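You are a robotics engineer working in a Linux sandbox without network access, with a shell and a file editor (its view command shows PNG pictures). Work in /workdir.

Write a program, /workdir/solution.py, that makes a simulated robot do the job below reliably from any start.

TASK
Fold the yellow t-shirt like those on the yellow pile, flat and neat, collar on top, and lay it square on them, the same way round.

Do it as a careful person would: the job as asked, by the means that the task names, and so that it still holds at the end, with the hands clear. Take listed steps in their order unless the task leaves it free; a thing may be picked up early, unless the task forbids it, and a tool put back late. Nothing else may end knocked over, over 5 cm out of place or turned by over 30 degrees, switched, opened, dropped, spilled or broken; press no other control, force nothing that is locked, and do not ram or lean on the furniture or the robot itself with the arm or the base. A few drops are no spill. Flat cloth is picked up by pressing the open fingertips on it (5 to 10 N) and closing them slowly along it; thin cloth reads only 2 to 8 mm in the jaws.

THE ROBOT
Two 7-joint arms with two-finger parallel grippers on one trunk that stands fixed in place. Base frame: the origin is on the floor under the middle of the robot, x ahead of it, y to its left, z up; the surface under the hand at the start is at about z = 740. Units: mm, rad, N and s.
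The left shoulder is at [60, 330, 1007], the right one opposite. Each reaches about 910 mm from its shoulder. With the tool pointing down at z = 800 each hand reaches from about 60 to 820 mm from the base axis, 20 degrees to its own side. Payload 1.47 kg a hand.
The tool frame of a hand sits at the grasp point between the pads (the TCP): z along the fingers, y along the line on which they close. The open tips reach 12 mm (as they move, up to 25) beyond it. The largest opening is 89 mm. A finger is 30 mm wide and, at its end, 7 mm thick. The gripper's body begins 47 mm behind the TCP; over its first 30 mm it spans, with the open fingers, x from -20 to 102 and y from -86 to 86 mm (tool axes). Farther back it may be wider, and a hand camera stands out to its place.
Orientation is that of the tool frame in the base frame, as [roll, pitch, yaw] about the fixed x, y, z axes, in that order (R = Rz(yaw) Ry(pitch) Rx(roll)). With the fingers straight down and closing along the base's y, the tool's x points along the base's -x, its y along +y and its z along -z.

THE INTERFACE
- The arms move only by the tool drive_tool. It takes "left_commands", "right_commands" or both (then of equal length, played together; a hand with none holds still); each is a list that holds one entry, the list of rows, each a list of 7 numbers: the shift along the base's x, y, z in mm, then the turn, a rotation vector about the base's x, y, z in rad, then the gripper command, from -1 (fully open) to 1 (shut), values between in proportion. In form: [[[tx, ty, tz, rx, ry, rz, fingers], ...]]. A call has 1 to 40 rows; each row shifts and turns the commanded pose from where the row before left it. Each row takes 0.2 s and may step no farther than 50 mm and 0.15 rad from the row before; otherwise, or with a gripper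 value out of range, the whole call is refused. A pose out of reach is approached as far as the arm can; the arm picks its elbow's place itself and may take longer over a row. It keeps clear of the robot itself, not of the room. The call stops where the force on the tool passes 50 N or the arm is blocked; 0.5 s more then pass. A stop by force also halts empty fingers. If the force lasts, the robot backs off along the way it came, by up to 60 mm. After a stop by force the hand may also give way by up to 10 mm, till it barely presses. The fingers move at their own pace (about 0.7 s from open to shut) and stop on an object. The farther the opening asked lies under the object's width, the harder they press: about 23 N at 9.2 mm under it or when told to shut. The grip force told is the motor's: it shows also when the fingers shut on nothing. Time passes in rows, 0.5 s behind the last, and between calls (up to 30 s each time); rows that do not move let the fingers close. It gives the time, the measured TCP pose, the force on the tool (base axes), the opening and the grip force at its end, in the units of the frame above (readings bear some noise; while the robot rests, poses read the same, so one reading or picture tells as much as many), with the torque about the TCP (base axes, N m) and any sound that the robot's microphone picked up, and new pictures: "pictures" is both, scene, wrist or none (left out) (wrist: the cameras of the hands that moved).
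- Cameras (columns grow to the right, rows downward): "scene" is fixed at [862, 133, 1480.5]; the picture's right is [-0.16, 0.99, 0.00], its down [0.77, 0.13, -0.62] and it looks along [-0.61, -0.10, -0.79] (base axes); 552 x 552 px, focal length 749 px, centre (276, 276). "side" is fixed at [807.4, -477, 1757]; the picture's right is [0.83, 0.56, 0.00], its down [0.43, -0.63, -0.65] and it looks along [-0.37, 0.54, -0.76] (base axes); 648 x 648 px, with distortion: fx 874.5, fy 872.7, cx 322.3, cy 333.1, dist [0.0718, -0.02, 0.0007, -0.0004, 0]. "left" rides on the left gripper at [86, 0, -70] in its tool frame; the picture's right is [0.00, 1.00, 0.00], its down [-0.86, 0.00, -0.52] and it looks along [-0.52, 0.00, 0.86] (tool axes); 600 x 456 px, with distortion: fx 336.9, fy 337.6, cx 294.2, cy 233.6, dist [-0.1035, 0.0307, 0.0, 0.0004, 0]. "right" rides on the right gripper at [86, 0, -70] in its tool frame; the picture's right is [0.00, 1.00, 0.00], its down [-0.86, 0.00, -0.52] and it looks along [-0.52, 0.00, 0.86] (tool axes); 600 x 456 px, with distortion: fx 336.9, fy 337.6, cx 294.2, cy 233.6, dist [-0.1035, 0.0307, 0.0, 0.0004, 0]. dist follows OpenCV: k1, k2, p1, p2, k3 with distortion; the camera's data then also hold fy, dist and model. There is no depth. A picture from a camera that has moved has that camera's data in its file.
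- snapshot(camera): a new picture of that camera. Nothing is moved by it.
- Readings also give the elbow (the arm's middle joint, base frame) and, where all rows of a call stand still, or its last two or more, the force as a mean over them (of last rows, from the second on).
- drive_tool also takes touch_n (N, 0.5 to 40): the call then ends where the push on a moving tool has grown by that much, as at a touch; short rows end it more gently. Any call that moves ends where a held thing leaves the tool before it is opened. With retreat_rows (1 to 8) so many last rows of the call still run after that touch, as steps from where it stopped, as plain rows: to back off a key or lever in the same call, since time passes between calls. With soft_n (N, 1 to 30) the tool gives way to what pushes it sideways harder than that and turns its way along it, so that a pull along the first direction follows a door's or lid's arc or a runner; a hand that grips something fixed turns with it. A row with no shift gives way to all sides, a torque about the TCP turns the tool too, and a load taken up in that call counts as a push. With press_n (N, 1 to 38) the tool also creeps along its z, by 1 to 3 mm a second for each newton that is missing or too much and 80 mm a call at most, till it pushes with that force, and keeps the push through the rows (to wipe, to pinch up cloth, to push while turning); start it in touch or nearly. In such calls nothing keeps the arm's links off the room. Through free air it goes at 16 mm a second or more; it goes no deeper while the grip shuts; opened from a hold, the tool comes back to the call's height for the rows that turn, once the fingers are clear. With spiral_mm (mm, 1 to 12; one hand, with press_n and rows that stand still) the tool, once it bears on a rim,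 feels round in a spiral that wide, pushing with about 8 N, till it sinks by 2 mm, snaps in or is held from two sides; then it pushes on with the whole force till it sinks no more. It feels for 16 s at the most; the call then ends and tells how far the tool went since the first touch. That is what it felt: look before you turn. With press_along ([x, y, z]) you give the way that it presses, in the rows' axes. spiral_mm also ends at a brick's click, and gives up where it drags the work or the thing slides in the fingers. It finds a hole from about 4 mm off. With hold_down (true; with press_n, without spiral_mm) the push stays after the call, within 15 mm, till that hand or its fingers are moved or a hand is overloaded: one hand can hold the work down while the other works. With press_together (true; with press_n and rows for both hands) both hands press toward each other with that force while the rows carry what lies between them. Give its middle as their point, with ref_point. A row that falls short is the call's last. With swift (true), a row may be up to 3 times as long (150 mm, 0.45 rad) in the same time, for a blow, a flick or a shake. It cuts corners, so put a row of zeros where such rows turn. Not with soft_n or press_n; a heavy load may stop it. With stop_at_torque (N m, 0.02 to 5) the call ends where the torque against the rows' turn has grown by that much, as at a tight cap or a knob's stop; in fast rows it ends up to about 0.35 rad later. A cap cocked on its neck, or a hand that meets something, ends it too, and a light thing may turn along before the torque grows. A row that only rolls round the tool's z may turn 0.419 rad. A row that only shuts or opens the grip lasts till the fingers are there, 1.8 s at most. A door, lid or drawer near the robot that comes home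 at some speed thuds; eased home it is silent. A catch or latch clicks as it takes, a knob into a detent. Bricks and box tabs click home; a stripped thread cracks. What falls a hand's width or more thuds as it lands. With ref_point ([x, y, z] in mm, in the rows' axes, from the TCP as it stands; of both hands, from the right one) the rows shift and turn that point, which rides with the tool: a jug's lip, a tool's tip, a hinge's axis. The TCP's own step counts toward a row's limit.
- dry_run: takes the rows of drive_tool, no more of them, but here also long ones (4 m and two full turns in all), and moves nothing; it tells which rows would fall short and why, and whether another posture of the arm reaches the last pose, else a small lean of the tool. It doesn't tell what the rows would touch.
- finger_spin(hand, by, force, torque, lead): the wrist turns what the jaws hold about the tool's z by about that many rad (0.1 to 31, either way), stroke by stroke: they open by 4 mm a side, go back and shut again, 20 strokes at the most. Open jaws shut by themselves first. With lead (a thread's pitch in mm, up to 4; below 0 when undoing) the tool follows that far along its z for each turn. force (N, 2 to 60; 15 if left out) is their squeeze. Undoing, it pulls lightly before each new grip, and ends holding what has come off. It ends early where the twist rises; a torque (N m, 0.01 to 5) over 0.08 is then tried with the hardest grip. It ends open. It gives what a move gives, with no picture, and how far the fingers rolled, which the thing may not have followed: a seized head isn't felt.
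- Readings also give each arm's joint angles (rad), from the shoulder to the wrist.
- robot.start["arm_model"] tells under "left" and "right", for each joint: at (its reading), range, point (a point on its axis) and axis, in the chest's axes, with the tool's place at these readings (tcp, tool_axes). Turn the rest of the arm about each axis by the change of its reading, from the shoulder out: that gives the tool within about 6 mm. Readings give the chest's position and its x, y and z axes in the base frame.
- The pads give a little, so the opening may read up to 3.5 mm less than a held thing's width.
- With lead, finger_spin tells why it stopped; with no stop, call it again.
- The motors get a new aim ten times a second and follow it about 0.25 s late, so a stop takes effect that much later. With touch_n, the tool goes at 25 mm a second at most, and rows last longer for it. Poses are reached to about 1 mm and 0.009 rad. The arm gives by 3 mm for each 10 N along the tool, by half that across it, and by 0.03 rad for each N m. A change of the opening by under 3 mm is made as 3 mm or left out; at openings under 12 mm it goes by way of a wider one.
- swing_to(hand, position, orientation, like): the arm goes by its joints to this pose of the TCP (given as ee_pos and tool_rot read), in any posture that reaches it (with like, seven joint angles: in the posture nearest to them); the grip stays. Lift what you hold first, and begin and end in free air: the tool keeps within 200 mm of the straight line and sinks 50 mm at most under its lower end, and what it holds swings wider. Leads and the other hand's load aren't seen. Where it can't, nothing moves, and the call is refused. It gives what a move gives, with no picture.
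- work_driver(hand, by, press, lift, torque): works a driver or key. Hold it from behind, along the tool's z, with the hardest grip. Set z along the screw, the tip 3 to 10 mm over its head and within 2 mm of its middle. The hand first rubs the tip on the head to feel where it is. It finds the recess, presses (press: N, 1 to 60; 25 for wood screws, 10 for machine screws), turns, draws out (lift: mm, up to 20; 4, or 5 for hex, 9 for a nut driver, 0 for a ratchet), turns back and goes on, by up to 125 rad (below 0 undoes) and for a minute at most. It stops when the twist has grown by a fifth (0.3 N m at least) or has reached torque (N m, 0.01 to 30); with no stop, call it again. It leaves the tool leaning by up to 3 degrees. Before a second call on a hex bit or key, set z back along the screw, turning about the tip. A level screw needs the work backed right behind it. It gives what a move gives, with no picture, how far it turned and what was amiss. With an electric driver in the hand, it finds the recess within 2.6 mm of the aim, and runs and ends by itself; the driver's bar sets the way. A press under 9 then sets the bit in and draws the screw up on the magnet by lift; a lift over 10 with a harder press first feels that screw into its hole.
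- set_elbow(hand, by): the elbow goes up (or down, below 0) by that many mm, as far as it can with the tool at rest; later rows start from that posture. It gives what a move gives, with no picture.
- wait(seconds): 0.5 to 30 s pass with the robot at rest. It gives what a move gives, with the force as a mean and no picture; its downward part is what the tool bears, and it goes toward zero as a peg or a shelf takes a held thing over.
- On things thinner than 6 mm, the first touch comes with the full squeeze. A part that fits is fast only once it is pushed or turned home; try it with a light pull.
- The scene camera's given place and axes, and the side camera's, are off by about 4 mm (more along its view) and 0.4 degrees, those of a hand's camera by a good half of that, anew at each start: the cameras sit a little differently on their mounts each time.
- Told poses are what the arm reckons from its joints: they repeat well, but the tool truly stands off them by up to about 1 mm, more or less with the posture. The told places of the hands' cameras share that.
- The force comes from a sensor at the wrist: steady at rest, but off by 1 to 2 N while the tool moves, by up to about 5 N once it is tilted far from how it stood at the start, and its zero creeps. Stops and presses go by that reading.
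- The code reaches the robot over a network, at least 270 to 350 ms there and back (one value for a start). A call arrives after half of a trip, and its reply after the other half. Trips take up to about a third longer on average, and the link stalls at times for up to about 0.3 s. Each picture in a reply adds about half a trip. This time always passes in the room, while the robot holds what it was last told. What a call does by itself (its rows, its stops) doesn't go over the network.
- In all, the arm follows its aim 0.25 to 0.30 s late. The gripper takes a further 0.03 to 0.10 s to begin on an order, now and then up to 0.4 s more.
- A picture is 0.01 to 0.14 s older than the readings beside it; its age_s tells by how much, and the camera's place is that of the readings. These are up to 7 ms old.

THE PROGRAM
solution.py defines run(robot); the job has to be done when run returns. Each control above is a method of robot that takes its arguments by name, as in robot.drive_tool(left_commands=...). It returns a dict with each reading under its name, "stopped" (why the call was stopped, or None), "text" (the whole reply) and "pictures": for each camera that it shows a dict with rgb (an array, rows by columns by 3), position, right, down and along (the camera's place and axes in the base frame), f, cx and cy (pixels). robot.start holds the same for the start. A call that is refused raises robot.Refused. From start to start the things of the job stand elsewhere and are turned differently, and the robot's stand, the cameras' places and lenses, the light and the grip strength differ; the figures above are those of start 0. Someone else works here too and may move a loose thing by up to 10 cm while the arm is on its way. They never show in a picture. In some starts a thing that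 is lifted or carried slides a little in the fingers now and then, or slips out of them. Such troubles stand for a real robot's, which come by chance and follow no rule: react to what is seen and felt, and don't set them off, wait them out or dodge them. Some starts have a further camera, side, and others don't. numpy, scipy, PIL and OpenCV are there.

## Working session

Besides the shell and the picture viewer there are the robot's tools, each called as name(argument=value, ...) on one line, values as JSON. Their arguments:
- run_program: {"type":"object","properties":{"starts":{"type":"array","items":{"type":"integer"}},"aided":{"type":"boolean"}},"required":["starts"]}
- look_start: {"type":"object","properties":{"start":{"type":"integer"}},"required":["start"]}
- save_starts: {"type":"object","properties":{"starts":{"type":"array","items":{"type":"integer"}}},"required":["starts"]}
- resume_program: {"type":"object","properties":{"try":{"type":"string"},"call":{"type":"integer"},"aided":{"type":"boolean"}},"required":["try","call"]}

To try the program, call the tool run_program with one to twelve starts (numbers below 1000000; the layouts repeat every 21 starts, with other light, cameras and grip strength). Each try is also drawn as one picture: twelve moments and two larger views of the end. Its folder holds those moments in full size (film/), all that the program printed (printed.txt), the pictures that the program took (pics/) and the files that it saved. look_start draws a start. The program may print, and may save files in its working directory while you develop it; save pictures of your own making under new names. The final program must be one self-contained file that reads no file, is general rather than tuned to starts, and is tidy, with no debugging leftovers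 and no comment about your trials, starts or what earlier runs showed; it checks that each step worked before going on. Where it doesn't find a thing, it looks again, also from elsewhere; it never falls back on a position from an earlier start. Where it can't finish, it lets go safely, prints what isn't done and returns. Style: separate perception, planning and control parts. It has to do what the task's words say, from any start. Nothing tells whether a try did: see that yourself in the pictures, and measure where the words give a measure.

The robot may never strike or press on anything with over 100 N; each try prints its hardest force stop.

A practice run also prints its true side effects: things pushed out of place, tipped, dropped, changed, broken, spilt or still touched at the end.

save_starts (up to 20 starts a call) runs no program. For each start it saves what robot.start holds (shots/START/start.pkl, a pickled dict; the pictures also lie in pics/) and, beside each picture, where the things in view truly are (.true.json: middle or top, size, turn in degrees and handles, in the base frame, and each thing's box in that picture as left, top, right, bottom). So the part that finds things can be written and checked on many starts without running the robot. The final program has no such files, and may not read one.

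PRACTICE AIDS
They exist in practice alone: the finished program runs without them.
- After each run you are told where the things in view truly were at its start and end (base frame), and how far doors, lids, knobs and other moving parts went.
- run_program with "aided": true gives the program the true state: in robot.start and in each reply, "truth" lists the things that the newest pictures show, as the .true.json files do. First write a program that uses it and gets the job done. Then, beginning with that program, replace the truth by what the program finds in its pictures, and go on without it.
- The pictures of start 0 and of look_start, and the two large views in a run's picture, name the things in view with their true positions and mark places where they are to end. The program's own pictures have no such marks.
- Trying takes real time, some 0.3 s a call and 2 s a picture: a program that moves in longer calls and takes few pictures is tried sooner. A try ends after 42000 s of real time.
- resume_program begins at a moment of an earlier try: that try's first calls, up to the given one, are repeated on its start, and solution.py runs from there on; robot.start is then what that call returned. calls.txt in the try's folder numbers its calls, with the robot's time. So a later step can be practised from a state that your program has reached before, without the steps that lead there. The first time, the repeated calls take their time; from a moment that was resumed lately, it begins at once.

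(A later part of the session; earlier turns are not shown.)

```bash
cd /workdir && cat src/c_plan*
```

```text
# ======================================================================================
# Planning
# ======================================================================================

SHOULDERS = {"left": 60 + 330j, "right": 60 - 330j}
SHOULDER_HEIGHT = 1007.0 - TABLE_Z
UPPER_ARM, FOREARM, ELBOW_CRANK, WRIST_OFFSET, HAND_LENGTH = 297.7, 351.2, 0.223, 76.0, 271.4
MAST, MAST_RADIUS = -20 + 0j, 100.0
RUB_RADIUS = 80.0  # how far from its middle the pile rubs on the table, on average
WIDE_OPEN = 89.0
FINGERTIP = 24.4  # how far nearly shut fingers reach beyond the TCP
# The hand as balls: x, y, z from the fingertips in tool axes, and radius.
HAND_BALLS = np.array([(0, 18, -19, 16), (0, -18, -19, 16), (0, 0, -55, 30), (0, 55, -95, 32), (0, -55, -95, 32),
                       (84, 0, -100, 32), (0, 0, -130, 48), (0, 0, -200, 45), (0, 0, -280, 55)], float)
RADII = np.concatenate([HAND_BALLS[:, 3], np.full(4, 55.0)])
WALL_RADII = np.concatenate([HAND_BALLS[:, 3] + 20, np.full(4, 130.0)])  # the arm picks its elbow's place itself
ORDERS = ((0, 1), (1, 0))  # which of two grips the left and the right hand take
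UNFOLDABLE = 11.0          # the cost of a site from which the shirt has to be moved again
BEARINGS = np.exp(2j * np.pi * np.arange(24) / 24)


def finger_reach(opening):
    """How far the fingertips reach beyond the TCP at this opening."""
    return np.sqrt(55 ** 2 - (opening / 2 - 9) ** 2) - 30


@dataclass
class Pose:
    """Where a hand's fingertips are and how it is held. Yaw and lean may be arrays."""
    point: complex
    height: float  # of the lowest edge of the fingertips over the table
    yaw: complex   # the side on which the camera stands out; the jaws close across it
    lean: complex  # the way the fingers point off the vertical, and by how many rad

    def axes(self):
        zero = np.zeros(np.shape(self.yaw))
        spin = Rotation.from_rotvec(np.stack([zero, zero, np.angle(self.yaw)], -1))
        tilt = Rotation.from_rotvec(np.stack([np.imag(self.lean), -np.real(self.lean), zero], -1))
        return tilt.as_matrix() @ spin.as_matrix() * [1, -1, -1]

    def tip(self, axes):
        return in_space(self.point, self.height + 13 * np.abs(axes[..., 2, 0]) + 10 * np.abs(axes[..., 2, 1]))


def penalty(value, fine, limit):
    """Zero up to the fine value, one at the limit and infinite beyond it."""
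    share = np.maximum((value - fine) / (limit - fine), 0)
    return np.where(share > 1, np.inf, share ** 2)


def cheapest(ways):
    """Out of ways that begin with their cost."""
    return min(ways, key=lambda way: way[0])


def posture(hand, poses):
    """Balls that fill the arm with its elbow up in each of these poses, and the cost of its joints' strain."""
    axes = poses.axes()
    tip, along = poses.tip(axes), axes[..., 2]
    shoulder = in_space(SHOULDERS[hand], SHOULDER_HEIGHT)
    flange = tip - HAND_LENGTH * along - shoulder
    forearm = normed(flange)
    for _ in range(2):
        aside = normed(forearm - dot(forearm, along) * along)
        wrist = flange - WRIST_OFFSET * aside
        out = normed(wrist)
        stretch = dot(wrist, out)
        up = normed([0, 0, 1] - out[:, 2:] * out)
        ahead = np.clip((stretch ** 2 + UPPER_ARM ** 2 - FOREARM ** 2) / (2 * stretch), -UPPER_ARM, UPPER_ARM)
        elbow = ahead * out + np.sqrt(UPPER_ARM ** 2 - ahead ** 2) * up
        hinge, line = np.cross(up, out), normed(wrist - elbow)
        forearm = np.cos(ELBOW_CRANK) * line + np.sin(ELBOW_CRANK) * np.cross(hinge, line)
    twist, bend, roll = np.arccos(np.clip([dot(np.cross(aside, along), hinge), dot(forearm, along), dot(aside, axes[..., 0])], -1, 1))
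    strain = (0.4 * penalty(stretch, 585, 630) + 0.8 * penalty(-stretch, -290, -185) + 0.4 * penalty(twist, 1.0, 2.1)
              + 0.4 * penalty(-bend, -0.45, -0.1) + 0.6 * penalty(roll, 1.4, 2.5))
    palm = tip[:, None] + np.swapaxes(axes @ HAND_BALLS[:, :3].T, 1, 2)
    arm = shoulder + wrist[:, None] + np.linspace(0, 1, 4)[:, None] * (elbow - wrist)[:, None]
    return np.concatenate([palm, arm], 1), strain[:, 0]


@dataclass
class Hold:
    """Two grips by which the whole shirt is lifted, to be laid down again with the hands leading."""
    grips: np.ndarray      # where they lie on the table, the one on the shirt's +u side (seen from its back) first
    place: complex         # where that one is on the shirt; the other is its mirror image
    lead: complex          # the way the hands go in the shirt's frame
    length: float          # of what hangs below the hands
    footprint: np.ndarray  # points that the shirt covers once it lies
    next_place: complex = None  # where it is taken if it has to be spread again; None if its parts are not known

    @property
    def by_shoulders(self):
        return self.next_place is not None and self.lead == 1j

    def course(self, site, side):
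        """Where the hands are, as (points, height), when they begin and end laying it with the left one on this side."""
        end = dict(zip(HANDS, (site.world(place) for place in both_sides(self.place, side))))
        back = site.turn * self.lead * (self.length + P["extra"])
        return ({hand: point - back for hand, point in end.items()}, self.length + P["start_h"]), (end, P["end"])


@dataclass
class Fold:
    """Grips that are turned over a line, all in the shirt's frame."""
    grips: np.ndarray
    line: complex    # a point of the line
    across: complex  # the way over it
    layers: float    # how thick the cloth lies under the grips when they are over, in mm
    takeup: float    # by how much the grips stop short of their mirror images

    def goals(self):
        goals = self.grips + self.across * (2 * np.real((self.line - self.grips) / self.across) - self.takeup)
        return goals + P["tension"] * unit(goals - goals[::-1])

    def route(self, frame, order):
        """The arcs of the hands."""
        hands, ways = dict(zip(HANDS, order)), self.goals() - self.grips
        return [({hand: frame.world(self.grips[i] + share * ways[i]) for hand, i in hands.items()},
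                 {hand: share * self.layers + rise * abs(ways[i]) for hand, i in hands.items()}, 1)
                for share, rise in ((0.12, 0.2), (0.35, 0.33), (0.6, 0.31), (0.85, 0.16), (1.0, 0.0))]


class Push:
    """An even slide of the pile from one frame to another, by two fingertips at one of its sides. Frames may be arrays."""

    def __init__(self, start, goal):
        self.start, self.angle = start, np.angle(goal.turn / start.turn)
        self.shift = start.local(goal.origin) / self.bent(self.angle)
        self.way = 1j ** np.rint(np.angle(self.shift) / (np.pi / 2))
        half = np.where(np.abs(self.way.real) > 0.5, PILE_HALF, 1j * np.conj(PILE_HALF))
        run = np.maximum(np.real(self.shift / self.way), 1.0)
        drift = np.imag(self.shift / self.way) / run
        aside = -RUB_RADIUS ** 2 * self.angle / run - half.real * drift  # where the force has to act
        self.contact = self.way * (-half.real - 9 + 1j * aside)
        self.cost = 1 + run / 1000 + penalty(np.abs(drift), 0.05, 0.3) + penalty(np.abs(aside) - half.imag, -100, -60)

    @staticmethod
    def bent(angle):
        """The chord of an arc of unit length that turns by this angle."""
        return np.exp(0.5j * angle) * np.sinc(angle / (2 * np.pi))

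    def pile(self, share):
        angle = share * self.angle
        return Frame(self.start.world(share * self.shift * self.bent(angle)), self.start.turn * np.exp(1j * angle))

    def pose(self, hand, share, gap=0.0):
        """The open hand, with its camera away from the pile, after this share of the way."""
        pile = self.pile(share)
        point, yaw = pile.world(self.contact - gap * self.way), -pile.turn * self.way
        lean = unit(point - SHOULDERS[hand]) * np.clip((np.abs(point - SHOULDERS[hand]) - 660) / 400, 0, 0.18)
        return Pose(point, 4 + finger_reach(WIDE_OPEN) - FINGERTIP + 38 * np.abs(np.imag(lean / yaw)), yaw, lean)

    def poses(self, hand, count):
        """From beside the pile to the end of the way, and back off it."""
        return ([self.pose(hand, 0, 35)] + [self.pose(hand, share) for share in np.linspace(0, 1, count)] + [self.pose(hand, 1, 25)])


def both_sides(place, side=1):
    """A place on the shirt and its mirror image, the one on this side first."""
    return np.array([place, mirrored(place)])[::side]


def side_fold(side, corner, sleeve, line=PILE_HALF.real):
    return Fold(np.array([corner, sleeve]), side * line, -side + 0j, P["layers"], P["takeup"])


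def cross_fold(corners):
    return Fold(np.array(corners), -2j * PILE_HALF.imag, 1j, P["layers2"], P["takeup2"])


FOOTPRINT = both_halves(np.array([0, 54, 140 - 45j, 185 - 75j, 215 - 120j, 205 - 195j, 162 - 260j, 160 - 340j, 158 - 426j,
                                  80 - 428j, -428j, 80 - 300j, -210j, 80 - 130j]))
USUAL_HEM, USUAL_SHOULDER, USUAL_SPINE = 140 - 413j, 130 - 55j, 70 - 200j
USUAL_FOLDS = [side_fold(side, side * 145 - 408j, side * 195 - 115j) for side in (1, -1)] + [cross_fold(both_sides(72 - 415j))]
PILE_RIM = resampled(np.append(box(PILE_HALF), PILE_HALF), 51)


def shoulder_hold(grips, arc, inset):
    at = int(arc / STEP)
    place = HALF_SHAPE[at] - 1j * inset * unit(HALF_SHAPE[at + 5] - HALF_SHAPE[at - 5]) + P["slack"] / 2
    return Hold(grips, place, 1j, SHIRT_LENGTH + place.imag, FOOTPRINT, USUAL_HEM)


def hem_hold(grips, inset):
    half, length = min(HEM_HALF - inset - 3, abs(grips[0] - grips[1]) / 2 + 10), SHIRT_LENGTH - inset - 5
    return Hold(grips, half - 1j * length, -1j, length, FOOTPRINT, USUAL_SHOULDER)


def loose_hold(half):
    """The hold of a shirt that hangs from two unknown places, each so far from the middle."""
    length = np.clip(650 - 1.5 * half, 300, 430)
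    outline = np.array([25j, half / 2 + 25j, half + 35 + 25j, half + 10 - 100j, half - 0.6j * length, 120 - 1j * length, -1j * length, 90 - 170j])
    return Hold(None, half + 0j, 1j, length, both_halves(outline))


class Planner:
    """Chooses how the hands are held and where the shirt goes, given the table and the pile."""

    def __init__(self, table, pile):
        self.table, self.pile = table, pile
        self.tried = []  # sites from which the folding did not get done

    # ---- quick guesses, for many places at once

    def off_pile(self, points, height=0.0):
        """Distance of points from the pile; below zero inside it."""
        local = self.pile.local(points)
        over = np.abs(local.real) - PILE_HALF.real - 4, np.abs(local.imag) - PILE_HALF.imag - 4, height - PILE_HEIGHT
        return np.sqrt(sum(np.maximum(part, 0) ** 2 for part in over)) + np.minimum(np.maximum(np.maximum(*over[:2]), over[2]), 0)

    def reach_cost(self, hand, point, height=0.0):
        """How hard it is for a hand to work at these points."""
        distance, most = np.abs(point - SHOULDERS[hand]), 860 + 0.08 * min(height, 400)
        return (penalty(distance, 690, most) + (1.5 if height < 100 else 0.1) * penalty(distance, most - 45, most) + penalty(-distance, -390, -280)
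                + penalty(-np.real(point), -300, -225) + penalty(-self.table.off_walls(point), -170, -100))

    def pair_cost(self, left, right, height=0.0):
        """The same for both hands at once; they work best side by side, the more so the nearer they are."""
        twist = penalty(np.abs(np.angle((left - right) / 1j)), 0.5, 1.95) * (220 / np.clip(np.abs(left - right), 140, 300)) ** 2
        return self.reach_cost("left", left, height) + self.reach_cost("right", right, height) + twist

    def stroke_cost(self, sites, fold):
        """The same for both ends of a fold at these sites, with the hands that suit best."""
        points = [[sites.world(grip) for grip in grips] for grips in (fold.grips, fold.goals())]
        return np.min([np.max([self.pair_cost(at[i], at[j]) for at in points], 0) for i, j in ORDERS], 0)

    def hold_cost(self, sites, place, side):
        """The same for taking a place and its mirror image, with the left hand on this side."""
        return self.pair_cost(*(sites.world(grip) for grip in both_sides(place, side)))

    def folding_cost(self, sites):
        """How hard it is to fold a shirt at these sites and to take it from there."""
        return self.hold_cost(sites, USUAL_SPINE, 1) + sum(self.stroke_cost(sites, fold) for fold in USUAL_FOLDS)

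    def course_cost(self, hold, sites, side):
        start, end = hold.course(sites, side)
        return self.pair_cost(*start[0].values(), start[1]) + self.pair_cost(*end[0].values())

    def edge_cost(self, points):
        """How badly cloth at these points (last axis) comes near the table's edge."""
        return 1.5 * penalty(-self.table.margin(points).min(-1), -50, 5)

    def pile_cost(self, points):
        """The same for the pile."""
        return 1.5 * penalty(-self.off_pile(points).min(-1), -70, -8)

    def free_spot(self, hand):
        """A place with room for the shirt that both hands reach, and this one with ease."""
        spots = MAP[::10, ::10].ravel()
        room = np.minimum(self.table.margin(spots), self.off_pile(spots))
        shared = sum(np.minimum(self.reach_cost(either, spots), 2) for either in HANDS)
        return spots[np.argmin(self.reach_cost(hand, spots) + shared + 3 * penalty(-room, -240, 0))]

    # ---- how to hold the hands

    def options(self, hand, poses, cost):
        """The best of one hand's possible poses, with their balls and costs."""
        balls, strain = posture(hand, poses)
        points, heights = balls[..., 0] + 1j * balls[..., 1], balls[..., 2] - TABLE_Z
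        by_pile = self.off_pile(points, heights) - RADII
        room = np.min([by_pile, heights - RADII, np.abs(points - MAST) - MAST_RADIUS - RADII, self.table.off_walls(points) - WALL_RADII], 0)
        cost = cost + strain + penalty(-room[:, 2:].min(1), -20, -5) + 0.3 * penalty(-by_pile[:, :2].min(1), -2, 3)
        best = np.argsort(cost)[:30]
        return [Pose(poses.point, poses.height, poses.yaw[i], poses.lean[i]) for i in best], balls[best], cost[best]

    @staticmethod
    def stance(choices):
        """The cost and the best pose for each hand out of its options, with the arms clear of each other."""
        if len(choices) == 1:
            (hand, (poses, _, cost)), = choices.items()
            return cost[0], {hand: poses[0]}
        (lefts, a, cost_a), (rights, b, cost_b) = choices["left"], choices["right"]
        gaps = cdist(a.reshape(-1, 3), b.reshape(-1, 3)).reshape(*a.shape[:2], *b.shape[:2]) - RADII[:, None, None] - RADII
        cost = cost_a[:, None] + cost_b + penalty(-gaps.min((1, 3)), -60, -22)
        i, j = np.unravel_index(np.argmin(cost), cost.shape)
        return cost[i, j], {"left": lefts[i], "right": rights[j]}

    def pinch(self, points, ridges, height=0.0, askew=1.3):
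        """The cost and the stance of pinching up pleats, with the cameras on the sides that the ridges point to."""
        turns, tilts = (a.ravel() for a in np.meshgrid(BEARINGS[np.abs(np.angle(BEARINGS)) < askew + 0.1],
< truncated 43 characters >            [-0.2, 0.0, 0.2, 0.35, 0.5, 0.65, 0.8]))
        cost = (turns.imag / 0.7) ** 2 + ((tilts - 0.3) / 0.9) ** 2
        return self.stance({hand: self.options(hand, Pose(point, height, ridges[hand] * turns, ridges[hand] * turns * tilts),
                                               cost + 0.5 * penalty(-self.table.margin(point), -35, -14))
                            for hand, point in points.items()})

    def carry(self, stance, route, most=np.inf):
        """The cost and the stances of a route of (points, height, turn of the held cloth); gives up over the most cost."""
        leans = np.append(0, np.outer([0.15, 0.3, 0.5, 0.7, 0.9, 1.1, 1.3], BEARINGS))
        twists, shifts = (a.ravel() for a in np.meshgrid(np.exp(0.3j * np.arange(-3, 4)), np.arange(-1, len(leans))))
        square = {hand: pose.yaw for hand, pose in stance.items()}
        stances, worst = [], 0.0
        for points, heights, turn in route:
            choices = {}
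            for hand, point in points.items():
                height = heights[hand] if isinstance(heights, dict) else heights
                square[hand] *= turn
                yaw, kept = square[hand] * twists, stance[hand].lean * turn
                lean = np.where(shifts < 0, kept, leans[shifts])
                cost = (0.8 * np.angle(twists) ** 2 + 0.3 * np.abs(yaw - stance[hand].yaw * turn) ** 2 + 0.6 * np.abs(lean - kept) ** 2
                        + np.abs(lean) ** 2 * 8 / (20 + height) + 2 * np.minimum(np.real(lean / yaw), 0) ** 2)
                near = cost < 2.5
                choices[hand] = self.options(hand, Pose(point, height, yaw[near], lean[near]), cost[near])
            cost, stance = self.stance(choices)
            if cost >= most:
                return np.inf, []
            stances.append(stance)
            worst = max(worst, cost)
        return worst, stances

    def handle(self, points, ridge, route, **pinching):
        """The cost and the stances of pinching at these points and carrying the cloth along a route."""
        starts = [self.pinch(points, {hand: sense * ridge for hand, sense in zip(points, senses)}, **pinching)
                  for senses in product((1, -1), repeat=len(points))]
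        best = np.inf, []
        for cost, stance in sorted(starts, key=lambda way: way[0]):
            if cost + 0.2 < best[0]:
                worst, stances = self.carry(stance, route, (best[0] - cost) / 0.7)
                best = cheapest([best, (cost + 0.7 * worst, [stance] + stances)])
        return best

    # ---- spreading

    def reachable(self, hold, side, step):
        """The sites on the table at which the hands can lay the held shirt, and what that costs."""
        sites = frame_grid(np.arange(self.table.front + 10, 930, step), np.arange(-600, 720, step), np.radians(np.arange(0, 360, step / 2)))
        cost = self.course_cost(hold, sites, side)
        sites, cost = sites[np.isfinite(cost)], cost[np.isfinite(cost)]
        cost += self.edge_cost(sites[:, None].world(hold.footprint))
        return sites[np.isfinite(cost)], cost[np.isfinite(cost)]

    def outlook(self, hold, sites, face):
        """How hard it is to go on from these sites; the face is 1 if the shirt's back is up and -1 if its front is."""
        if hold.next_place is None:
            middle = sites.world(hold.footprint.mean())
            return 2 * sum(np.minimum(self.reach_cost(hand, middle), 3) + penalty(np.abs(middle - SHOULDERS[hand]), 500, 1500)
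                           for hand in HANDS)
        again = np.minimum(self.hold_cost(sites, hold.next_place, face), 3 + self.hold_cost(sites, hold.next_place, -face))
        again = np.minimum(again, 6)
        if not hold.by_shoulders:
            return again
        folding = self.folding_cost(sites) + sum(0.7 * sites.is_near(site, 130, 0.3) for site in self.tried) if face == 1 else np.inf
        return np.minimum(folding + 0.3 * again, UNFOLDABLE + again)

    def sites(self, hold, side, order):
        """Different sites for laying the held shirt, as (cost, site, side, order)."""
        sites, cost = self.reachable(hold, side, 15)
        cost += self.pile_cost(sites[:, None].world(hold.footprint)) + self.outlook(hold, sites, side if order == ORDERS[0] else -side)
        for apart in np.geomspace(18, 200, 20):
            if np.isfinite(cost).any():
                site = sites[np.argmin(cost)]
                yield cost.min(), site, side, order
                cost[sites.is_near(site, apart, apart / 400)] = np.inf

    def rise(self, points, span, height):
        """A route that lifts what both hands hold until it hangs free over the table."""
        middle = (points["left"] + points["right"]) / 2
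        middle = np.clip(middle.real, max(440, self.table.front + 100), 560) + 1j * np.clip(middle.imag, -100, 100)
        middle = middle.real + 1j * min(middle.imag, self.table.walls[1] - 400)
        top = {"left": middle + 0.5j * span, "right": middle - 0.5j * span}
        return [(points, 120.0, 1)] + glide((points, 120.0), (top, height))

    @staticmethod
    def laying(hold, site, side, now):
        """The routes from (points, height) to where laying begins, and from there to its end."""
        start, end = hold.course(site, side)
        return glide(now, (start[0], max(now[1], start[1]))) + [(*start, 1)], glide(start, end)

    def spreading(self, hold):
        """The cost of lifting the shirt by a hold and laying it down, with the site and the stances.

        The stances come as the pinch, the way through the air and the way down on to the table.
        """
        taking = {order: self.pair_cost(*hold.grips[list(order)]) for order in ORDERS}
        choices = [(cost + taking[order], *rest) for order in ORDERS if np.isfinite(taking[order])
                   for side in (1, -1) for cost, *rest in self.sites(hold, side, order)]
        best = np.inf, None, None, None, None
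        for cost, site, side, order in sorted(choices, key=lambda choice: choice[0]):
            if cost + 1.0 + hold.by_shoulders < best[0]:
                points = dict(zip(HANDS, hold.grips[list(order)]))
                rise = self.rise(points, 2 * hold.place.real, hold.length + 70)
                approach, descent = self.laying(hold, site, side, rise[-1][:2])
                effort, stances = self.handle(points, unit(points["left"] - points["right"]), rise + approach + descent)
                if stances and hold.by_shoulders:
                    effort += self.folding_effort(site) if cost < UNFOLDABLE else 8
                if stances:
                    best = cheapest([best, (cost + effort, site, stances[0], stances[1:-len(descent)], stances[-len(descent):])])
        return best

    def spreading_held(self, hold, stance):
        """The same for a shirt that hangs from the hands already."""
        now = {hand: pose.point for hand, pose in stance.items()}, stance["left"].height
        best = np.inf, None, None, None
        for cost, site, side, _ in sorted((way for side in (1, -1) for way in self.sites(hold, side, ORDERS[0])), key=lambda way: way[0]):
            if cost + 0.2 < best[0]:
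                approach, descent = self.laying(hold, site, side, now)
                effort, stances = self.carry(stance, approach + descent)
                best = cheapest([best, (cost + effort, site, stances[:len(approach)], stances[len(approach):])])
        return best

    # ---- folding

    def fold(self, fold, frame):
        """The cost of a fold and its stances from the pinch on."""
        return cheapest(self.handle(dict(zip(HANDS, frame.world(fold.grips[list(order)]))), 1j * frame.turn * fold.across,
                                    fold.route(frame, order)) for order in ORDERS)

    def folding_effort(self, site):
        """The cost of all folds at a site, given that the shirt will lie a little off it."""
        return 0.25 * sum(min(self.fold(fold, Frame(site.world(off * fold.across), site.turn))[0], 16)
                          for fold in USUAL_FOLDS for off in (-12, 12))

    # ---- laying it on the pile

    def landing(self, grips, length):
        """Where the hands are, as (points, height), when the hanging packet meets the pile, and when it lies."""
        over = {hand: self.pile.world(-grip.real + 1j * (length / 2 + P["over"])) for hand, grip in zip(HANDS, grips)}
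        goals = {hand: point - 1j * self.pile.turn * length for hand, point in over.items()}
        return (over, PILE_HEIGHT + length + 10), (goals, PILE_HEIGHT + P["spine_h"])

    def descent(self, grips, length):
        (over, high), end = self.landing(grips, length)
        return glide((over, high - 25), end, 80.0)

    def delivery(self, frame, grips, length):
        """The cost and the stances of lifting the folded shirt by its spine and laying it face up on the pile.

        The stances come as the pinch, the way through the air and the way down on to the pile.
        """
        points = dict(zip(HANDS, frame.world(grips)))
        over, descent = self.landing(grips, length)[0], self.descent(grips, length)
        lifted = {hand: point + 0.6j * frame.turn * length for hand, point in points.items()}, over[1]
        lift = [(points, 40.0, 1)] + glide((points, 40.0), lifted, 250.0)
        cost, stances = self.handle(points, frame.turn, lift + glide(lifted, over) + descent, askew=0.55)
        return cost, stances[:1], stances[1:-len(descent)], stances[-len(descent):]

    # ---- sliding the pile

    def landing_cost(self, piles):
        """How hard it is to lay the packet on the pile at these places."""
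        ends = Planner(self.table, piles).landing(both_sides(USUAL_SPINE), PACKET_LENGTH)
        return np.minimum(3 * np.max([self.pair_cost(*points.values(), height) for points, height in ends], 0), UNFOLDABLE)

    def room_cost(self, piles):
        """How hard it is to spread, fold and deliver the shirt with the pile at these places."""
        hold = shoulder_hold(None, P["arc"], P["fold_inset"])
        sites, cost = self.reachable(hold, 1, 20)
        cost += self.folding_cost(sites)
        good = np.flatnonzero(cost < min(cost.min() + 4, UNFOLDABLE))
        good = good[np.argsort(cost[good])[np.unique(np.geomspace(1, len(good), 400).astype(int)) - 1]] if len(good) else good
        covered = sites[good][:, None].world(hold.footprint)
        room = [np.min(cost[good] + Planner(self.table, piles[i]).pile_cost(covered), initial=2 * UNFOLDABLE) for i in range(len(piles.turn))]
        return room + 0.5 * self.landing_cost(piles)

    def pusher_cost(self, push, hand, cloth=None):
        """How hard a push is for this hand."""
        costs = []
        for pose in push.poses(hand, 4):
            out = pose.point - SHOULDERS[hand]
            cost = (penalty(np.abs(out), 660, 750) + self.reach_cost(hand, pose.point) + penalty(np.abs(np.angle(pose.yaw / out)), 1.6, 2.65)
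                    + penalty(-self.table.margin(pose.point), 0, 40))
            costs.append(cost + (0 if cloth is None else np.clip((cloth.depth(pose.point) + 50) / 25, 0, 4)))
        return np.max(costs, 0)

    def push_cost(self, start, goals, cloth=None):
        """How hard it is to slide the pile to these goals, keeping it on the table and off the shirt."""
        push = Push(start, goals)
        cost = push.cost + np.min([self.pusher_cost(push, hand, cloth) for hand in HANDS], 0)
        rims = np.concatenate([push.pile(share)[:, None].world(PILE_RIM) for share in (0.25, 0.5, 0.75, 1.0)], -1)
        cost += penalty(-self.table.margin(rims).min(-1), -30, 0)
        return cost if cloth is None else cost + penalty(cloth.depth(rims).max(-1), -50, -5)

    def push(self, wish, home, cloth):
        """The hand and the push that serve a wish, a cost for places of the pile, best; or None if it may stay.

        The pile goes only where one more push brings it home again with ease.
        """
        near = frame_grid(*2 * [np.arange(-420, 421, 20)], np.arange(-8, 9) * 0.15)
        goals = Frame(home.world(near.origin), home.turn * near.turn)
        goals = goals[np.isfinite(Push(self.pile, goals).cost)]
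        back = np.where(goals.is_near(home, 25, 0.2), 0, self.push_cost(goals, home))
        cost = self.push_cost(self.pile, goals, cloth) + np.where(back < 2.2, back, np.inf)
        goals, cost = goals[np.isfinite(cost)], 0.6 + 0.6 * cost[np.isfinite(cost)]
        cost = np.append(cost, 0) + wish(Frame(np.append(goals.origin, self.pile.origin), np.append(goals.turn, self.pile.turn)))
        note("wish", len(cost), float(cost[-1]), float(cost.min()))
        if np.argmin(cost) == len(cost) - 1:
            return None
        push = Push(self.pile, goals[np.argmin(cost)])
        return min(HANDS, key=lambda hand: self.pusher_cost(push, hand, cloth)), push


def glide(start, end, step=150.0):
    """A route from one (points, height) to another; what two hands hold turns with them and is not stretched."""
    (a, low), (b, high) = start, end
    middles = [np.mean(list(points.values())) for points in (a, b)]
    growth, angle = 1.0, 0.0
    if len(a) == 2:
        spans = [(points["left"] - points["right"]) / 1j for points in (a, b)]
        growth, angle = abs(spans[1] / spans[0]), np.angle(spans[1]) - np.angle(spans[0])
    count = int(np.ceil(max(np.hypot(abs(middles[1] - middles[0]), high - low) / step, abs(angle) / 0.5, 1)))
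    route = []
    for share in np.arange(1, count + 1) / count:
        frame = Frame(middles[0] + share * (middles[1] - middles[0]), np.exp(1j * angle * share) * (1 + share * (growth - 1)))
        route.append(({hand: frame.world(point - middles[0]) for hand, point in a.items()},
                      low + share * (high - low), np.exp(1j * angle / count)))
    return route


def look_pose(hand, target, height):
    """The pose that holds a hand's camera this high, as nearly over the target as it can."""
    offset = target - SHOULDERS[hand]
    out = np.clip(abs(offset), 430, 640)
    pose = Pose(0j, 0.0, unit(offset), unit(offset) * (0.34 + np.arctan2(abs(offset) - out, height)))
    axes = pose.axes()
    tip = in_space(SHOULDERS[hand] + unit(offset) * out, height) - axes @ [86, 0, -70 - FINGERTIP]
    return Pose(tip[0] + 1j * tip[1], tip[2] - pose.tip(axes)[2], pose.yaw, pose.lean)


def looking_hand(table, target, height):
    """The hand that looks down on a target best."""
    def cost(hand):
        pose = look_pose(hand, target, height)
        balls, _ = posture(hand, replace(pose, yaw=np.array([pose.yaw]), lean=np.array([pose.lean])))
        room = np.min(table.off_walls(1j * balls[..., 1]) - WALL_RADII)
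        return abs(abs(target - SHOULDERS[hand]) - 540) + 4 * max(10 - room, 0)
    return min(HANDS, key=cost)


def rest_pose(hand):
    """A pose from which a hand neither hides the table nor hinders the other one."""
    return Pose(SHOULDERS[hand] + 300, 380.0, 1 + 0j, 0.1 + 0j)
```

```bash
cd /workdir && cat src/d_ctrl*
```

```text
# ======================================================================================
# Control
# ======================================================================================

PINCH_OPEN, SHUT = 34.0, 0.0
PINCH_FORCE = 6.0
HOVER = 110.0
ELBOW_UP = [0.0, -0.3, 0.0, 1.3, 0.0, 1.2, 0.0]


class Arms:
    """Moves the hands through poses and reads their sensors."""

    def __init__(self, robot, table):
        self.robot, self.table, self.reading = robot, table, robot.start
        self.jaws = {hand: WIDE_OPEN for hand in HANDS}

    # ---- sensing

    def tcp(self, hand):
        return np.array(self.reading[hand + "_ee_pos"], float)

    def axes(self, hand):
        return Rotation.from_euler("xyz", self.reading[hand + "_tool_rot"]).as_matrix()

    def tip(self, hand):
        return self.tcp(hand) + FINGERTIP * self.axes(hand)[:, 2]

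    def pose(self, hand):
        axes, tip = self.axes(hand), self.tip(hand)
        lean = unit(complex(*axes[:2, 2])) * np.arccos(np.clip(-axes[2, 2], -1, 1))
        yaw = unit(complex(*Rotation.from_rotvec([-lean.imag, lean.real, 0]).apply(axes[:, 0])[:2]))
        level = Pose(complex(*tip[:2]), 0.0, yaw, lean)
        return Pose(level.point, tip[2] - level.tip(axes)[2], yaw, lean)

    def stance(self, hands=HANDS):
        return {hand: self.pose(hand) for hand in hands}

    def opening(self, hand):
        return self.reading[hand + "_gripper_width"]

    def holds(self, hand):
        return self.jaws[hand] == SHUT and self.opening(hand) > 0.7

    def swivel(self, hand):
        """How far the elbow stands to the left of the upright plane through shoulder and wrist."""
        wrist = complex(*(self.tip(hand) - HAND_LENGTH * self.axes(hand)[:, 2])[:2]) - SHOULDERS[hand]
        return np.imag((complex(*self.reading[hand + "_elbow"][:2]) - SHOULDERS[hand]) / unit(wrist))

    def is_wound(self, hand):
        """Whether the upper arm or the forearm is twisted far about itself."""
        joints = self.reading[hand + "_joint angles"]
        return max(abs(joints[2]), abs(joints[4])) > 1.6

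    def photo(self, hand):
        picture = self.robot.snapshot(camera=hand)["pictures"][hand]
        return Photo(picture, self.tcp(hand), self.axes(hand), self.opening(hand))

    # ---- moving

    def swing(self, hand, pose):
        """Go to a pose by the joints, ending with the elbow up and the wrist unwound."""
        axes = pose.axes()
        self.reading = self.robot.swing_to(hand=hand, position=(pose.tip(axes) - FINGERTIP * axes[:, 2]).tolist(),
                                           orientation=Rotation.from_matrix(axes).as_euler("xyz").tolist(), like=ELBOW_UP)
        if self.reading["stopped"]:
            raise Setback(f"a swing was stopped: {self.reading['stopped']}")

    def raise_elbows(self, hands):
        """Bring elbows back up that have sunk to the side."""
        for hand in hands:
            beside_wall = self.table.off_walls(1j * self.reading[hand + "_elbow"][1]) < 150
            if abs(self.swivel(hand)) > (40 if beside_wall else 110):
                note("swivel", float(self.swivel(hand)))
                self.reading = self.robot.set_elbow(hand=hand, by=120)
                note("swivel", float(self.swivel(hand)))

    def drive(self, rows, **options):
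        """Play rows of (shift, turn) for each hand, with the jaws as they are set; gives why they were stopped."""
        by_wall = any(self.table.off_walls(SHOULDERS[hand]) < 260 for hand in rows)
        count = P["chunk"] if by_wall and not options else 40  # short calls let the elbows be watched
        for first in range(0, len(next(iter(rows.values()))), count):
            self.raise_elbows(rows)
            commands = {hand + "_commands": [[[*map(float, row), command(self.jaws[hand])] for row in steps[first:first + count]]]
                        for hand, steps in rows.items()}
            self.reading = self.robot.drive_tool(**commands, **options)
            if self.reading["stopped"]:
                break
        return self.reading["stopped"]

    def rows_through(self, stances, paces):
        """Rows that lead the fingertips straight from stance to stance, so many mm in each row."""
        now = {hand: (self.tip(hand), self.axes(hand)) for hand in stances[0]}
        rows = {hand: [] for hand in now}
        for stance, pace in zip(stances, np.broadcast_to(paces, len(stances))):
            goal = {hand: (pose.tip(pose.axes()), pose.axes()) for hand, pose in stance.items()}
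            shifts = {hand: goal[hand][0] - now[hand][0] for hand in now}
            turns = {hand: Rotation.from_matrix(goal[hand][1] @ now[hand][1].T).as_rotvec() for hand in now}
            count = max(int(np.ceil(max(np.linalg.norm(shifts[hand]) / pace, np.linalg.norm(turns[hand]) / 0.14, 0.1))) for hand in now)
            for hand, (tip, axes) in now.items():
                shares = np.linspace(0, 1, count + 1)[:, None]
                tcps = tip + shares * shifts[hand] - FINGERTIP * Rotation.from_rotvec(shares * turns[hand]).apply(axes[:, 2])
                rows[hand] += [np.append(shift, turns[hand] / count) for shift in np.diff(tcps, axis=0)]
            now = goal
        return rows

    def follow(self, stances, paces=45.0, jaws=None, touch=None):
        """Move through stances; with touch, gives whether that force ended the move early."""
        if jaws is not None:
            self.jaws.update({hand: jaws for hand in stances[0]})
        stopped = self.drive(self.rows_through(stances, paces), **({"touch_n": touch} if touch else {}))
        if stopped and touch:
            return True
        if stopped:
            raise Setback(f"a move was stopped: {stopped}")
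        for hand, pose in stances[-1].items():
            if np.linalg.norm(pose.tip(pose.axes()) - self.tip(hand)) > 15:
                raise Setback(f"the {hand} hand fell short of its goal")
        return False

    def travel(self, stance, jaws):
        """Bring empty hands to a stance in free air, by the joints if the straight way is barred."""
        try:
            self.follow([stance], jaws=jaws)
        except Setback:
            for poses in ({hand: rest_pose(hand) for hand in HANDS}, stance):
                for hand, pose in poses.items():
                    self.swing(hand, pose)
        for hand, pose in stance.items():
            if self.is_wound(hand):
                with suppress(self.robot.Refused):
                    self.swing(hand, pose)

    # ---- handling cloth

    def pinch(self, stance, opening, thickness, shift=0j):
        """From above, press the open fingertips on the cloth and shut them, shifting the hands meanwhile."""
        self.follow([raised(stance, thickness + 45)], jaws=opening)
        self.follow([raised(stance, thickness)], 10, touch=10)
        openings = np.concatenate([np.full(P["still"], opening), np.linspace(opening, SHUT, P["shut"] + 1)[1:]])
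        shifts = -np.diff(openings, prepend=opening) / opening * shift
        rises = np.diff(np.maximum.accumulate(finger_reach(openings)), prepend=finger_reach(opening)) * P["rise"]
        rows = [np.column_stack([pairs(shifts), rises, np.zeros((len(rises), 3)), command(openings)]).tolist()]
        self.jaws.update({hand: SHUT for hand in stance})
        self.reading = self.robot.drive_tool(**{hand + "_commands": rows for hand in stance}, press_n=PINCH_FORCE, press_along=[0, 0, -1])
        if self.reading["stopped"] or not all(self.holds(hand) for hand in stance):
            raise Setback("a pinch took no cloth")

    def carry(self, stances, paces):
        """Move with cloth in the fingers and make sure that it is still there."""
        self.follow(stances, paces)
        if not all(self.holds(hand) for hand in stances[0]):
            raise Setback("the cloth slipped out of the fingers")

    def release(self, stance, away=0j):
        """Open the fingers, stroke what they held flat in the given direction and lift them."""
        with suppress(Setback):
            self.follow([raised(stance, 0, away * 0.5 * PINCH_OPEN)], 6, jaws=PINCH_OPEN)
            self.follow([raised(stance, 2, away * P["sweep"]), raised(stance, 30, away * (P["sweep"] + 8)),
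                         raised(stance, HOVER, away * (P["sweep"] + 8))], [12, 20, 45])
        self.lift(stance)

    def push(self, stances):
        """From above the first stance, lower the open fingers and lead them through the stances; then lift them."""
        self.follow([raised(stances[0], 70)])
        if self.follow(stances[:1], 10, touch=8) and self.pose(*stances[0]).height > 5:
            raise Setback("something lies beside the pile")
        if self.follow(stances[1:-1], 10, touch=15):
            raise Setback("the pile does not slide")
        self.follow([stances[-1], raised(stances[-1], HOVER + 10)], [10, 30])

    def lift(self, hands):
        """Open these hands and raise them, a little towards their shoulders, until they are clear of the table's things."""
        for hand in hands:
            pose = self.pose(hand)
            if self.jaws[hand] == SHUT:
                self.jaws[hand] = PINCH_OPEN
                self.drive({hand: [np.zeros(6)]})
            if pose.height < HOVER - 10:
                with suppress(Setback):
                    self.follow([raised({hand: pose}, 25), raised({hand: pose}, HOVER + 20 - pose.height, 25 * unit(SHOULDERS[hand] - pose.point))], 20)


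def command(opening):
    return 1 - 2 * opening / WIDE_OPEN


def raised(stance, by, shift=0j):
    return {hand: Pose(pose.point + shift, pose.height + by, pose.yaw, pose.lean) for hand, pose in stance.items()}
```

```bash
cd /workdir && cat src/e_job*
```

```text
# ======================================================================================
# The job
# ======================================================================================

LOOK_HEIGHT, CLOSE_HEIGHT = 570.0, 440.0
SHOULDER_ARC, NECK_ARC = 150.0, 72.0  # how far from the middle of the neck the upper edge is taken


class Job:
    """Looks at the shirt, takes the step that its state calls for, and looks again."""

    def __init__(self, robot):
        self.table = Table()
        self.arms = Arms(robot, self.table)
        self.plan = None
        self.cloth = None
        self.near = 550 + 100j  # where to look for the shirt
        self.meant = None       # the form that the last fold was to give
        self.passes = []        # the holds by which the shirt has been spread
        self.last_grips = []    # where the hands last laid it down
        self.setbacks = 0       # in a row
        self.home = None        # where the pile stood before it was slid
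        self.top = None         # how the shirt lies on the pile, in the pile's frame, once it does

    # ---- looking

    def photo_of(self, target, height=LOOK_HEIGHT):
        """A picture from above; the other hand keeps out of the way."""
        hand = looking_hand(self.table, target, height)
        self.arms.travel({h: look_pose(h, target, height) if h == hand else rest_pose(h) for h in HANDS}, WIDE_OPEN)
        self.arms.drive({hand: [np.zeros(6)]})
        photo = self.arms.photo(hand)
        self.table.add(photo.top_view(0))
        return photo

    def survey(self):
        """Find the table and the pile, and roughly the shirt."""
        for hand in HANDS:
            self.arms.swing(hand, look_pose(hand, 540 + 0.88j * SHOULDERS[hand].imag, LOOK_HEIGHT))
        photos = [self.arms.photo(hand) for hand in HANDS]
        for photo in photos:
            self.table.add(photo.top_view(0))
        for target in (720 - 400j, 720 + 0j, 720 + 400j, 450 - 550j, 450 + 550j, 400 + 0j):
            piles = [pile for photo in photos for pile in find_piles(photo, self.table)]
            if piles:
                break
            photos.append(self.photo_of(target))
        else:
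            raise Setback("the pile is not to be seen")
        self.plan = Planner(self.table, piles[0])
        cloth = Cloth(photos, self.table, self.plan.pile)
        self.near = cloth.middle if cloth.found else self.near

    def pile_in(self, photo):
        """The pile as this picture shows it, or None."""
        top = self.top or Frame(0j, 1 + 0j)
        for seen in find_piles(photo, self.table, PILE_HEIGHT + (PACKET_HEIGHT if self.top else 0)):
            pile = Frame(seen.world(top.local(0)), seen.turn / top.turn)
            if abs(pile.origin - self.plan.pile.origin) < 140:
                return pile
        return None

    def find_pile(self):
        """Look at the pile again, as it may have been moved; gives False if something covers it."""
        for height in (CLOSE_HEIGHT, LOOK_HEIGHT):
            pile = self.pile_in(self.photo_of(self.plan.pile.origin, height))
            if pile is not None:
                self.plan.pile = pile
                return True
        return False

    def look(self):
        """See the whole shirt, from more places if one picture does not show all of it."""
        photos, target = [], self.near
        elsewhere = [450 + 0j, 500 + 400j, 500 - 400j, 800 + 200j, 800 - 200j]
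        while len(photos) < 6:
            photos.append(self.photo_of(target))
            self.cloth = Cloth(photos, self.table, self.plan.pile)
            if not self.cloth.found:
                target = elsewhere[(len(photos) - 1) % len(elsewhere)]
            elif len(self.cloth.unseen) >= 5:
                target = (self.cloth.unseen[len(self.cloth.unseen) // 2] + self.cloth.middle) / 2
            else:
                break
        if self.cloth.found:
            self.near = self.cloth.middle

    # ---- taking hold and letting go

    def inset(self):
        """How far inside its edge the cloth is taken; it varies after a setback."""
        return P["fold_inset"] + 6.0 * (self.setbacks % 3)

    def hover(self, stance, opening):
        idle = {hand: rest_pose(hand) for hand in HANDS if hand not in stance}
        above = {hand: raised(stance, HOVER + 60, 30 * unit(SHOULDERS[hand] - pose.point))[hand] for hand, pose in stance.items()}
        self.arms.travel({**above, **idle}, opening)
        self.arms.follow([raised(stance, HOVER)])

    def take(self, stance, opening=PINCH_OPEN, thickness=5.0, shift=0j):
        """Pinch the cloth, after a look from close by that it still lies there."""
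        self.hover(stance, opening)
        if not all(self.cloth.still_at(self.arms.photo(hand), pose.point) for hand, pose in stance.items()):
            raise Setback("the shirt has been moved")
        self.arms.pinch(stance, opening, thickness, shift)

    def put_down(self, hand):
        """Lay what one hand holds on a free part of the table."""
        pose, spot = self.arms.pose(hand), self.plan.free_spot(hand)
        along = 1j * unit(spot - SHOULDERS[hand]) * np.sign(SHOULDERS[hand].imag)
        above = {hand: spot - 100 * along}, 430.0
        route = [({hand: pose.point}, max(pose.height, 200.0), 1)]
        route += glide(route[0][:2], above) + glide(above, ({hand: spot + 100 * along}, 50.0))
        self.near, self.meant = spot, None
        _, stances = self.plan.carry({hand: pose}, route)
        if stances:
            self.arms.follow(stances, 35)
        self.arms.lift([hand])

    def let_go(self):
        """Put down whatever still hangs in the fingers, and lift the open hands."""
        holding = [hand for hand in HANDS if self.arms.holds(hand) and self.arms.pose(hand).height > 130][:1]
        others = [hand for hand in HANDS if hand not in holding]
        with suppress(Setback, self.arms.robot.Refused):
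            self.arms.lift(others)
            for hand in holding:
                self.arms.follow([{other: rest_pose(other) for other in others}])
                self.put_down(hand)
        with suppress(Setback, self.arms.robot.Refused):
            self.arms.lift(HANDS)

    def fetch(self, points, height=0.0):
        """Take the shirt with one hand at whichever of these points suits best, and put it on a free spot."""
        cost, stance = cheapest(self.plan.pinch({hand: point}, {hand: unit(point - SHOULDERS[hand])}, height)
                                for hand in HANDS for point in points)
        if not np.isfinite(cost):
            raise Setback("the shirt is out of reach")
        self.hover(stance, P["tip_open"])
        self.arms.pinch(stance, P["tip_open"], 25.0)
        self.passes, self.last_grips = [], []
        self.put_down(*stance)

    # ---- sliding the pile

    def slide_pile(self, wish):
        """Slide the pile to where it serves a wish clearly better; gives False if it stays."""
        home = self.home or self.plan.pile
        way = self.plan.push(wish, home, self.cloth if self.cloth.found and not self.top else None)
        if way is None:
            return False
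        hand, push = way
        note("push", hand, push.start, push.pile(1.0))
        stances = [{hand: pose} for pose in push.poses(hand, 9)]
        self.hover(stances[0], WIDE_OPEN)
        self.home, self.plan.pile = home, push.pile(0.5)
        self.arms.push(stances)
        self.plan.pile = push.pile(1.0)
        return True

    def return_pile(self):
        """Slide the pile towards where it stood; gives True once it is there."""
        if self.home is None:
            return True
        self.find_pile()
        if not self.top:
            self.look()
        note("home", self.plan.pile, self.home)
        if self.plan.pile.is_near(self.home, 25, 0.2):
            return True
        moved = self.slide_pile(lambda piles: (piles.off(self.home)[0] / 15) ** 2 + (piles.off(self.home)[1] / 0.15) ** 2)
        return not moved and self.plan.pile.is_near(self.home, 45, 0.45)

    # ---- spreading

    def holds(self):
        """The holds that the shirt offers: by the shoulders and by the hem."""
        cloth, inset, holds = self.cloth, self.inset(), {}
        face = -1 if cloth.face_up else 1
        arc = NECK_ARC if self.meant else P["arc"]
        hem = cloth.hem(self.last_grips if self.passes[-1:] == ["tips"] else ())
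        shoulders = cloth.shoulders(arc, hem)
        if shoulders is not None:
            holds["shoulders"] = shoulder_hold((cloth.along(shoulders) + inset * cloth.inward(shoulders))[::face], arc, inset)
        if hem is not None:
            holds["hem"] = hem_hold((np.array(hem) + unit(hem[0] - hem[1]) * both_sides(-inset - 5 + 1j * inset))[::face], inset)
        return holds

    def spread(self, flat):
        """Lift the shirt by the best hold that it offers and lay it down flatter.

        Only the shoulders give a shirt fit for folding; the hem takes out tucks that the shoulders keep in.
        """
        holds = self.holds()
        hem_first = self.passes[-1:] == ["shoulders"] and not flat or self.passes[-2:] == 2 * ["shoulders"]
        for name in sorted(holds, reverse=not hem_first):
            if self.passes[-2:] != 2 * [name] or flat:
                cost, site, stance, flight, descent = self.plan.spreading(holds[name])
                note("way", name, cost, site)
                if np.isfinite(cost):
                    note("chosen", name)
                    self.take(stance)
                    self.passes.append(name)
                    self.plan.tried += [site] * holds[name].by_shoulders
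                    return self.lay(holds[name], site, flight, descent)
        stances = self.far_tips() if self.passes[-3:] != 3 * ["tips"] else None
        return self.shake_out(stances) if stances else self.fetch(self.cloth.inner_points())

    def far_tips(self):
        """The stances that take and lift two corners of the outline, far apart and far from the last grips; or None."""
        cloth, plan = self.cloth, self.plan
        tips = cloth.along(cloth.tips(0.55))
        grips = tips + (self.inset() + 2) * unit(cloth.middle - tips)
        merits = [0.05 * np.sum(np.abs(MAP[cloth.mask] - tip) < 40) + 0.5 * min((abs(tip - grip) for grip in self.last_grips), default=0)
                  for tip in tips]
        ways = []
        for i, j in permutations(range(len(tips)), 2):
            span = abs(grips[i] - grips[j])
            cost = 15 * plan.pair_cost(grips[i], grips[j]) - min(span, 300) - merits[i] - merits[j]
            if span > 150 and np.isfinite(cost):
                ways.append((cost, span, {"left": grips[i], "right": grips[j]}))
        for _, span, points in sorted(ways, key=lambda way: way[0])[:8]:
            rise = plan.rise(points, span, 490.0)
            apart = plan.rise(points, 440.0, 490.0)[-1][:2]
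            _, stances = plan.handle(points, unit(points["left"] - points["right"]), rise + [(*apart, 1)])
            if stances:
                return stances[:-1]
        return None

    def shake_out(self, stances):
        """Lift the shirt by two corners of its outline, stretch it and lay it down."""
        self.take(stances[0], P["tip_open"], 8.0)
        self.passes.append("tips")
        self.meant = None
        self.arms.carry(stances[1:], 35)
        hold = loose_hold(self.stretch(stances[-1]) / 2)
        cost, site, flight, descent = self.plan.spreading_held(hold, self.arms.stance())
        note("tips", cost, site, float(hold.place.real))
        if not np.isfinite(cost):
            raise Setback("there is no room to lay the shirt down")
        self.lay(hold, site, flight, descent)

    def stretch(self, stance):
        """Draw the hands apart until the cloth is taut; gives how far apart they may be."""
        middle = (stance["left"].point + stance["right"].point) / 2
        apart = {"left": raised(stance, 0, middle + 255j - stance["left"].point)["left"],
                 "right": raised(stance, 0, middle - 255j - stance["right"].point)["right"]}
        taut = self.arms.follow([apart], 5, touch=2.4)
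        if not all(self.arms.holds(hand) for hand in HANDS):
            raise Setback("the cloth slipped out of the fingers")
        return abs(self.arms.pose("left").point - self.arms.pose("right").point) - (14 if taut else 0)

    def lay(self, hold, site, flight, descent):
        """Let the hanging shirt touch the table with its lower end, and draw it out flat."""
        self.near, self.meant = site.world(hold.footprint.mean()), None
        self.arms.carry(flight, [35] * (len(flight) - 1) + [20])
        P.get("hang", print)(self)
        self.arms.carry(descent, P["pace"])
        self.arms.release(descent[-1], site.turn * hold.lead)
        self.last_grips = [pose.point for pose in descent[-1].values()]

    # ---- folding

    def next_folds(self, form):
        """The folds that may come next, with the forms that they give."""
        cloth, frame, inset = self.cloth, form.frame, self.inset()
        if len(form.folded) == 2:
            return [(cross_fold([cloth.corner_grip(frame, side, 20 + 1j * inset) for side in (1, -1)]), form)]
        line = PILE_HALF.real + np.clip(sum(PILE_HALF.real - reach for reach in form.folded.values()) * 0.6, -8, 8)
        return [(side_fold(side, cloth.corner_grip(frame, side, inset + 18j), cloth.sleeve_grip(frame, side, inset + 3), line),
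                 replace(form, folded={**form.folded, side: line})) for side in (1, -1) if side not in form.folded]

    def fold(self, form):
        """Make the next fold; gives False if the hands cannot make all that are to come where the shirt lies."""
        ways = [(*self.plan.fold(fold, form.frame), fold, meant) for fold, meant in self.next_folds(form)]
        note("folds", [way[0] for way in ways])
        cost, stances, fold, meant = max(ways, key=lambda way: way[0])
        if not form.folded:
            cost += self.plan.fold(USUAL_FOLDS[-1], form.frame)[0] + self.plan.hold_cost(form.frame, USUAL_SPINE, 1)
        if not np.isfinite(cost):
            return False
        across = form.frame.turn * fold.across
        self.take(stances[0], thickness=fold.layers / 2, shift=across * PINCH_OPEN / 2)
        self.meant = meant
        self.arms.carry(stances[1:], 15)
        self.arms.release(stances[-1], across)
        return True

    # ---- laying it on the pile

    def deliver(self, form):
        """Lift the folded shirt by its spine and lay it on the pile; gives False if it is out of reach."""
        middle = (form.folded[1] - form.folded[-1]) / 2
        grips = np.array([self.cloth.corner_grip(form.frame, side, 24 + 1j * (self.inset() + 5)) for side in (1, -1)]) - middle
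        cost, pinch, flight, descent = self.plan.delivery(Frame(form.frame.world(middle), form.frame.turn), grips, form.length)
        note("delivery", cost)
        if not np.isfinite(cost):
            return False
        self.take(pinch[0], P["spine_open"], PACKET_HEIGHT)
        self.arms.carry(flight, 30)
        self.meant, self.passes = None, []
        if self.pile_moved():
            over = self.plan.landing(grips, form.length)[0]
            now = {hand: pose.point for hand, pose in flight[-1].items()}, over[1]
            _, descent = self.plan.carry(flight[-1], glide(now, over) + self.plan.descent(grips, form.length))
            if not descent:
                raise Setback("the pile has been moved out of reach")
        self.arms.carry(descent, 15)
        self.arms.release(descent[-1], -1j * self.plan.pile.turn)
        return True

    def pile_moved(self):
        """Whether the cameras of the hands that hang over the pile see it in a new place."""
        piles = [pile for pile in (self.pile_in(self.arms.photo(hand)) for hand in HANDS) if pile is not None]
        note("piles", [self.plan.pile.local(pile.origin) for pile in piles])
        moved = bool(piles) and all(abs(pile.origin - self.plan.pile.origin) > 12 for pile in piles)
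        if moved:
            self.plan.pile = Frame(np.mean([pile.origin for pile in piles]), unit(np.mean([pile.turn for pile in piles])))
        return moved

    def lies_on_pile(self):
        """Whether the shirt on top of the pile shows its print in the right place and keeps within the edges."""
        pile = self.plan.pile
        for height in (CLOSE_HEIGHT, LOOK_HEIGHT):
            photo = self.photo_of(pile.origin, height)
            for top in find_piles(photo, self.table, PILE_HEIGHT + PACKET_HEIGHT):
                off, askew = pile.local(top.origin), np.angle(top.turn / pile.turn)
                note("top", off, float(np.degrees(askew)), [overhang(photo, self.table, pile, a) for a in (5, 10, 15, 20)])
                if max(abs(off.real), abs(off.imag)) < 24 and abs(askew) < 0.2 and overhang(photo, self.table, pile, 22) < 200 or P.get("halt"):
                    self.top = Frame(off, top.turn / pile.turn)
                    return True
        return False

    def take_off_pile(self):
        self.fetch(self.plan.pile.world(np.array([0, 50j, -50j])), PILE_HEIGHT)

    # ---- one step after the other

    def advance(self):
        """Look, and take the next step; gives True once the shirt lies on the pile."""
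        if self.plan is None:
            self.survey()
        self.find_pile()
        self.look()
        if not self.cloth.found:
            self.take_off_pile()
            return False
        form = self.cloth.form(self.meant)
        note("form", *([form.frame, form.length, str({k: round(float(v)) for k, v in form.folded.items()})] if form else []))
        if form is not None and not self.cloth.face_up and self.setbacks < 4:
            if not form.doubled:
                if self.fold(form):
                    return False
            elif self.slide_pile(self.plan.landing_cost):
                return False
            elif self.deliver(form):
                if self.lies_on_pile():
                    return True
                self.take_off_pile()
                return False
        if self.setbacks % 3 == 2 or self.meant and len(self.meant.folded) == 2 and self.cloth.area < 60000:
            self.fetch(self.cloth.inner_points())
        elif self.setbacks or not self.slide_pile(self.plan.room_cost):
            self.spread(form is not None and not form.folded)
        return False

    def repeat(self, step, most):
        """Take a step again and again, also after setbacks, until it tells that its work is done."""
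        self.setbacks = 0
        for _ in range(most):
            try:
                if step():
                    return True
                self.setbacks = 0
            except (Setback, self.arms.robot.Refused) as trouble:
                print("Setback:", trouble)
                self.setbacks += 1
                self.let_go()
        return False


def run(robot):
    job = Job(robot)
    folded = job.repeat(job.advance, P["rounds"])
    returned = job.repeat(job.return_pile, 5)
    if not folded:
        print("Not done: the shirt does not lie folded on the pile.")
    if not returned:
        print("Not done: the pile does not stand where it stood.")
    if folded and returned:
        print("Done: the shirt lies folded on the pile.")
```

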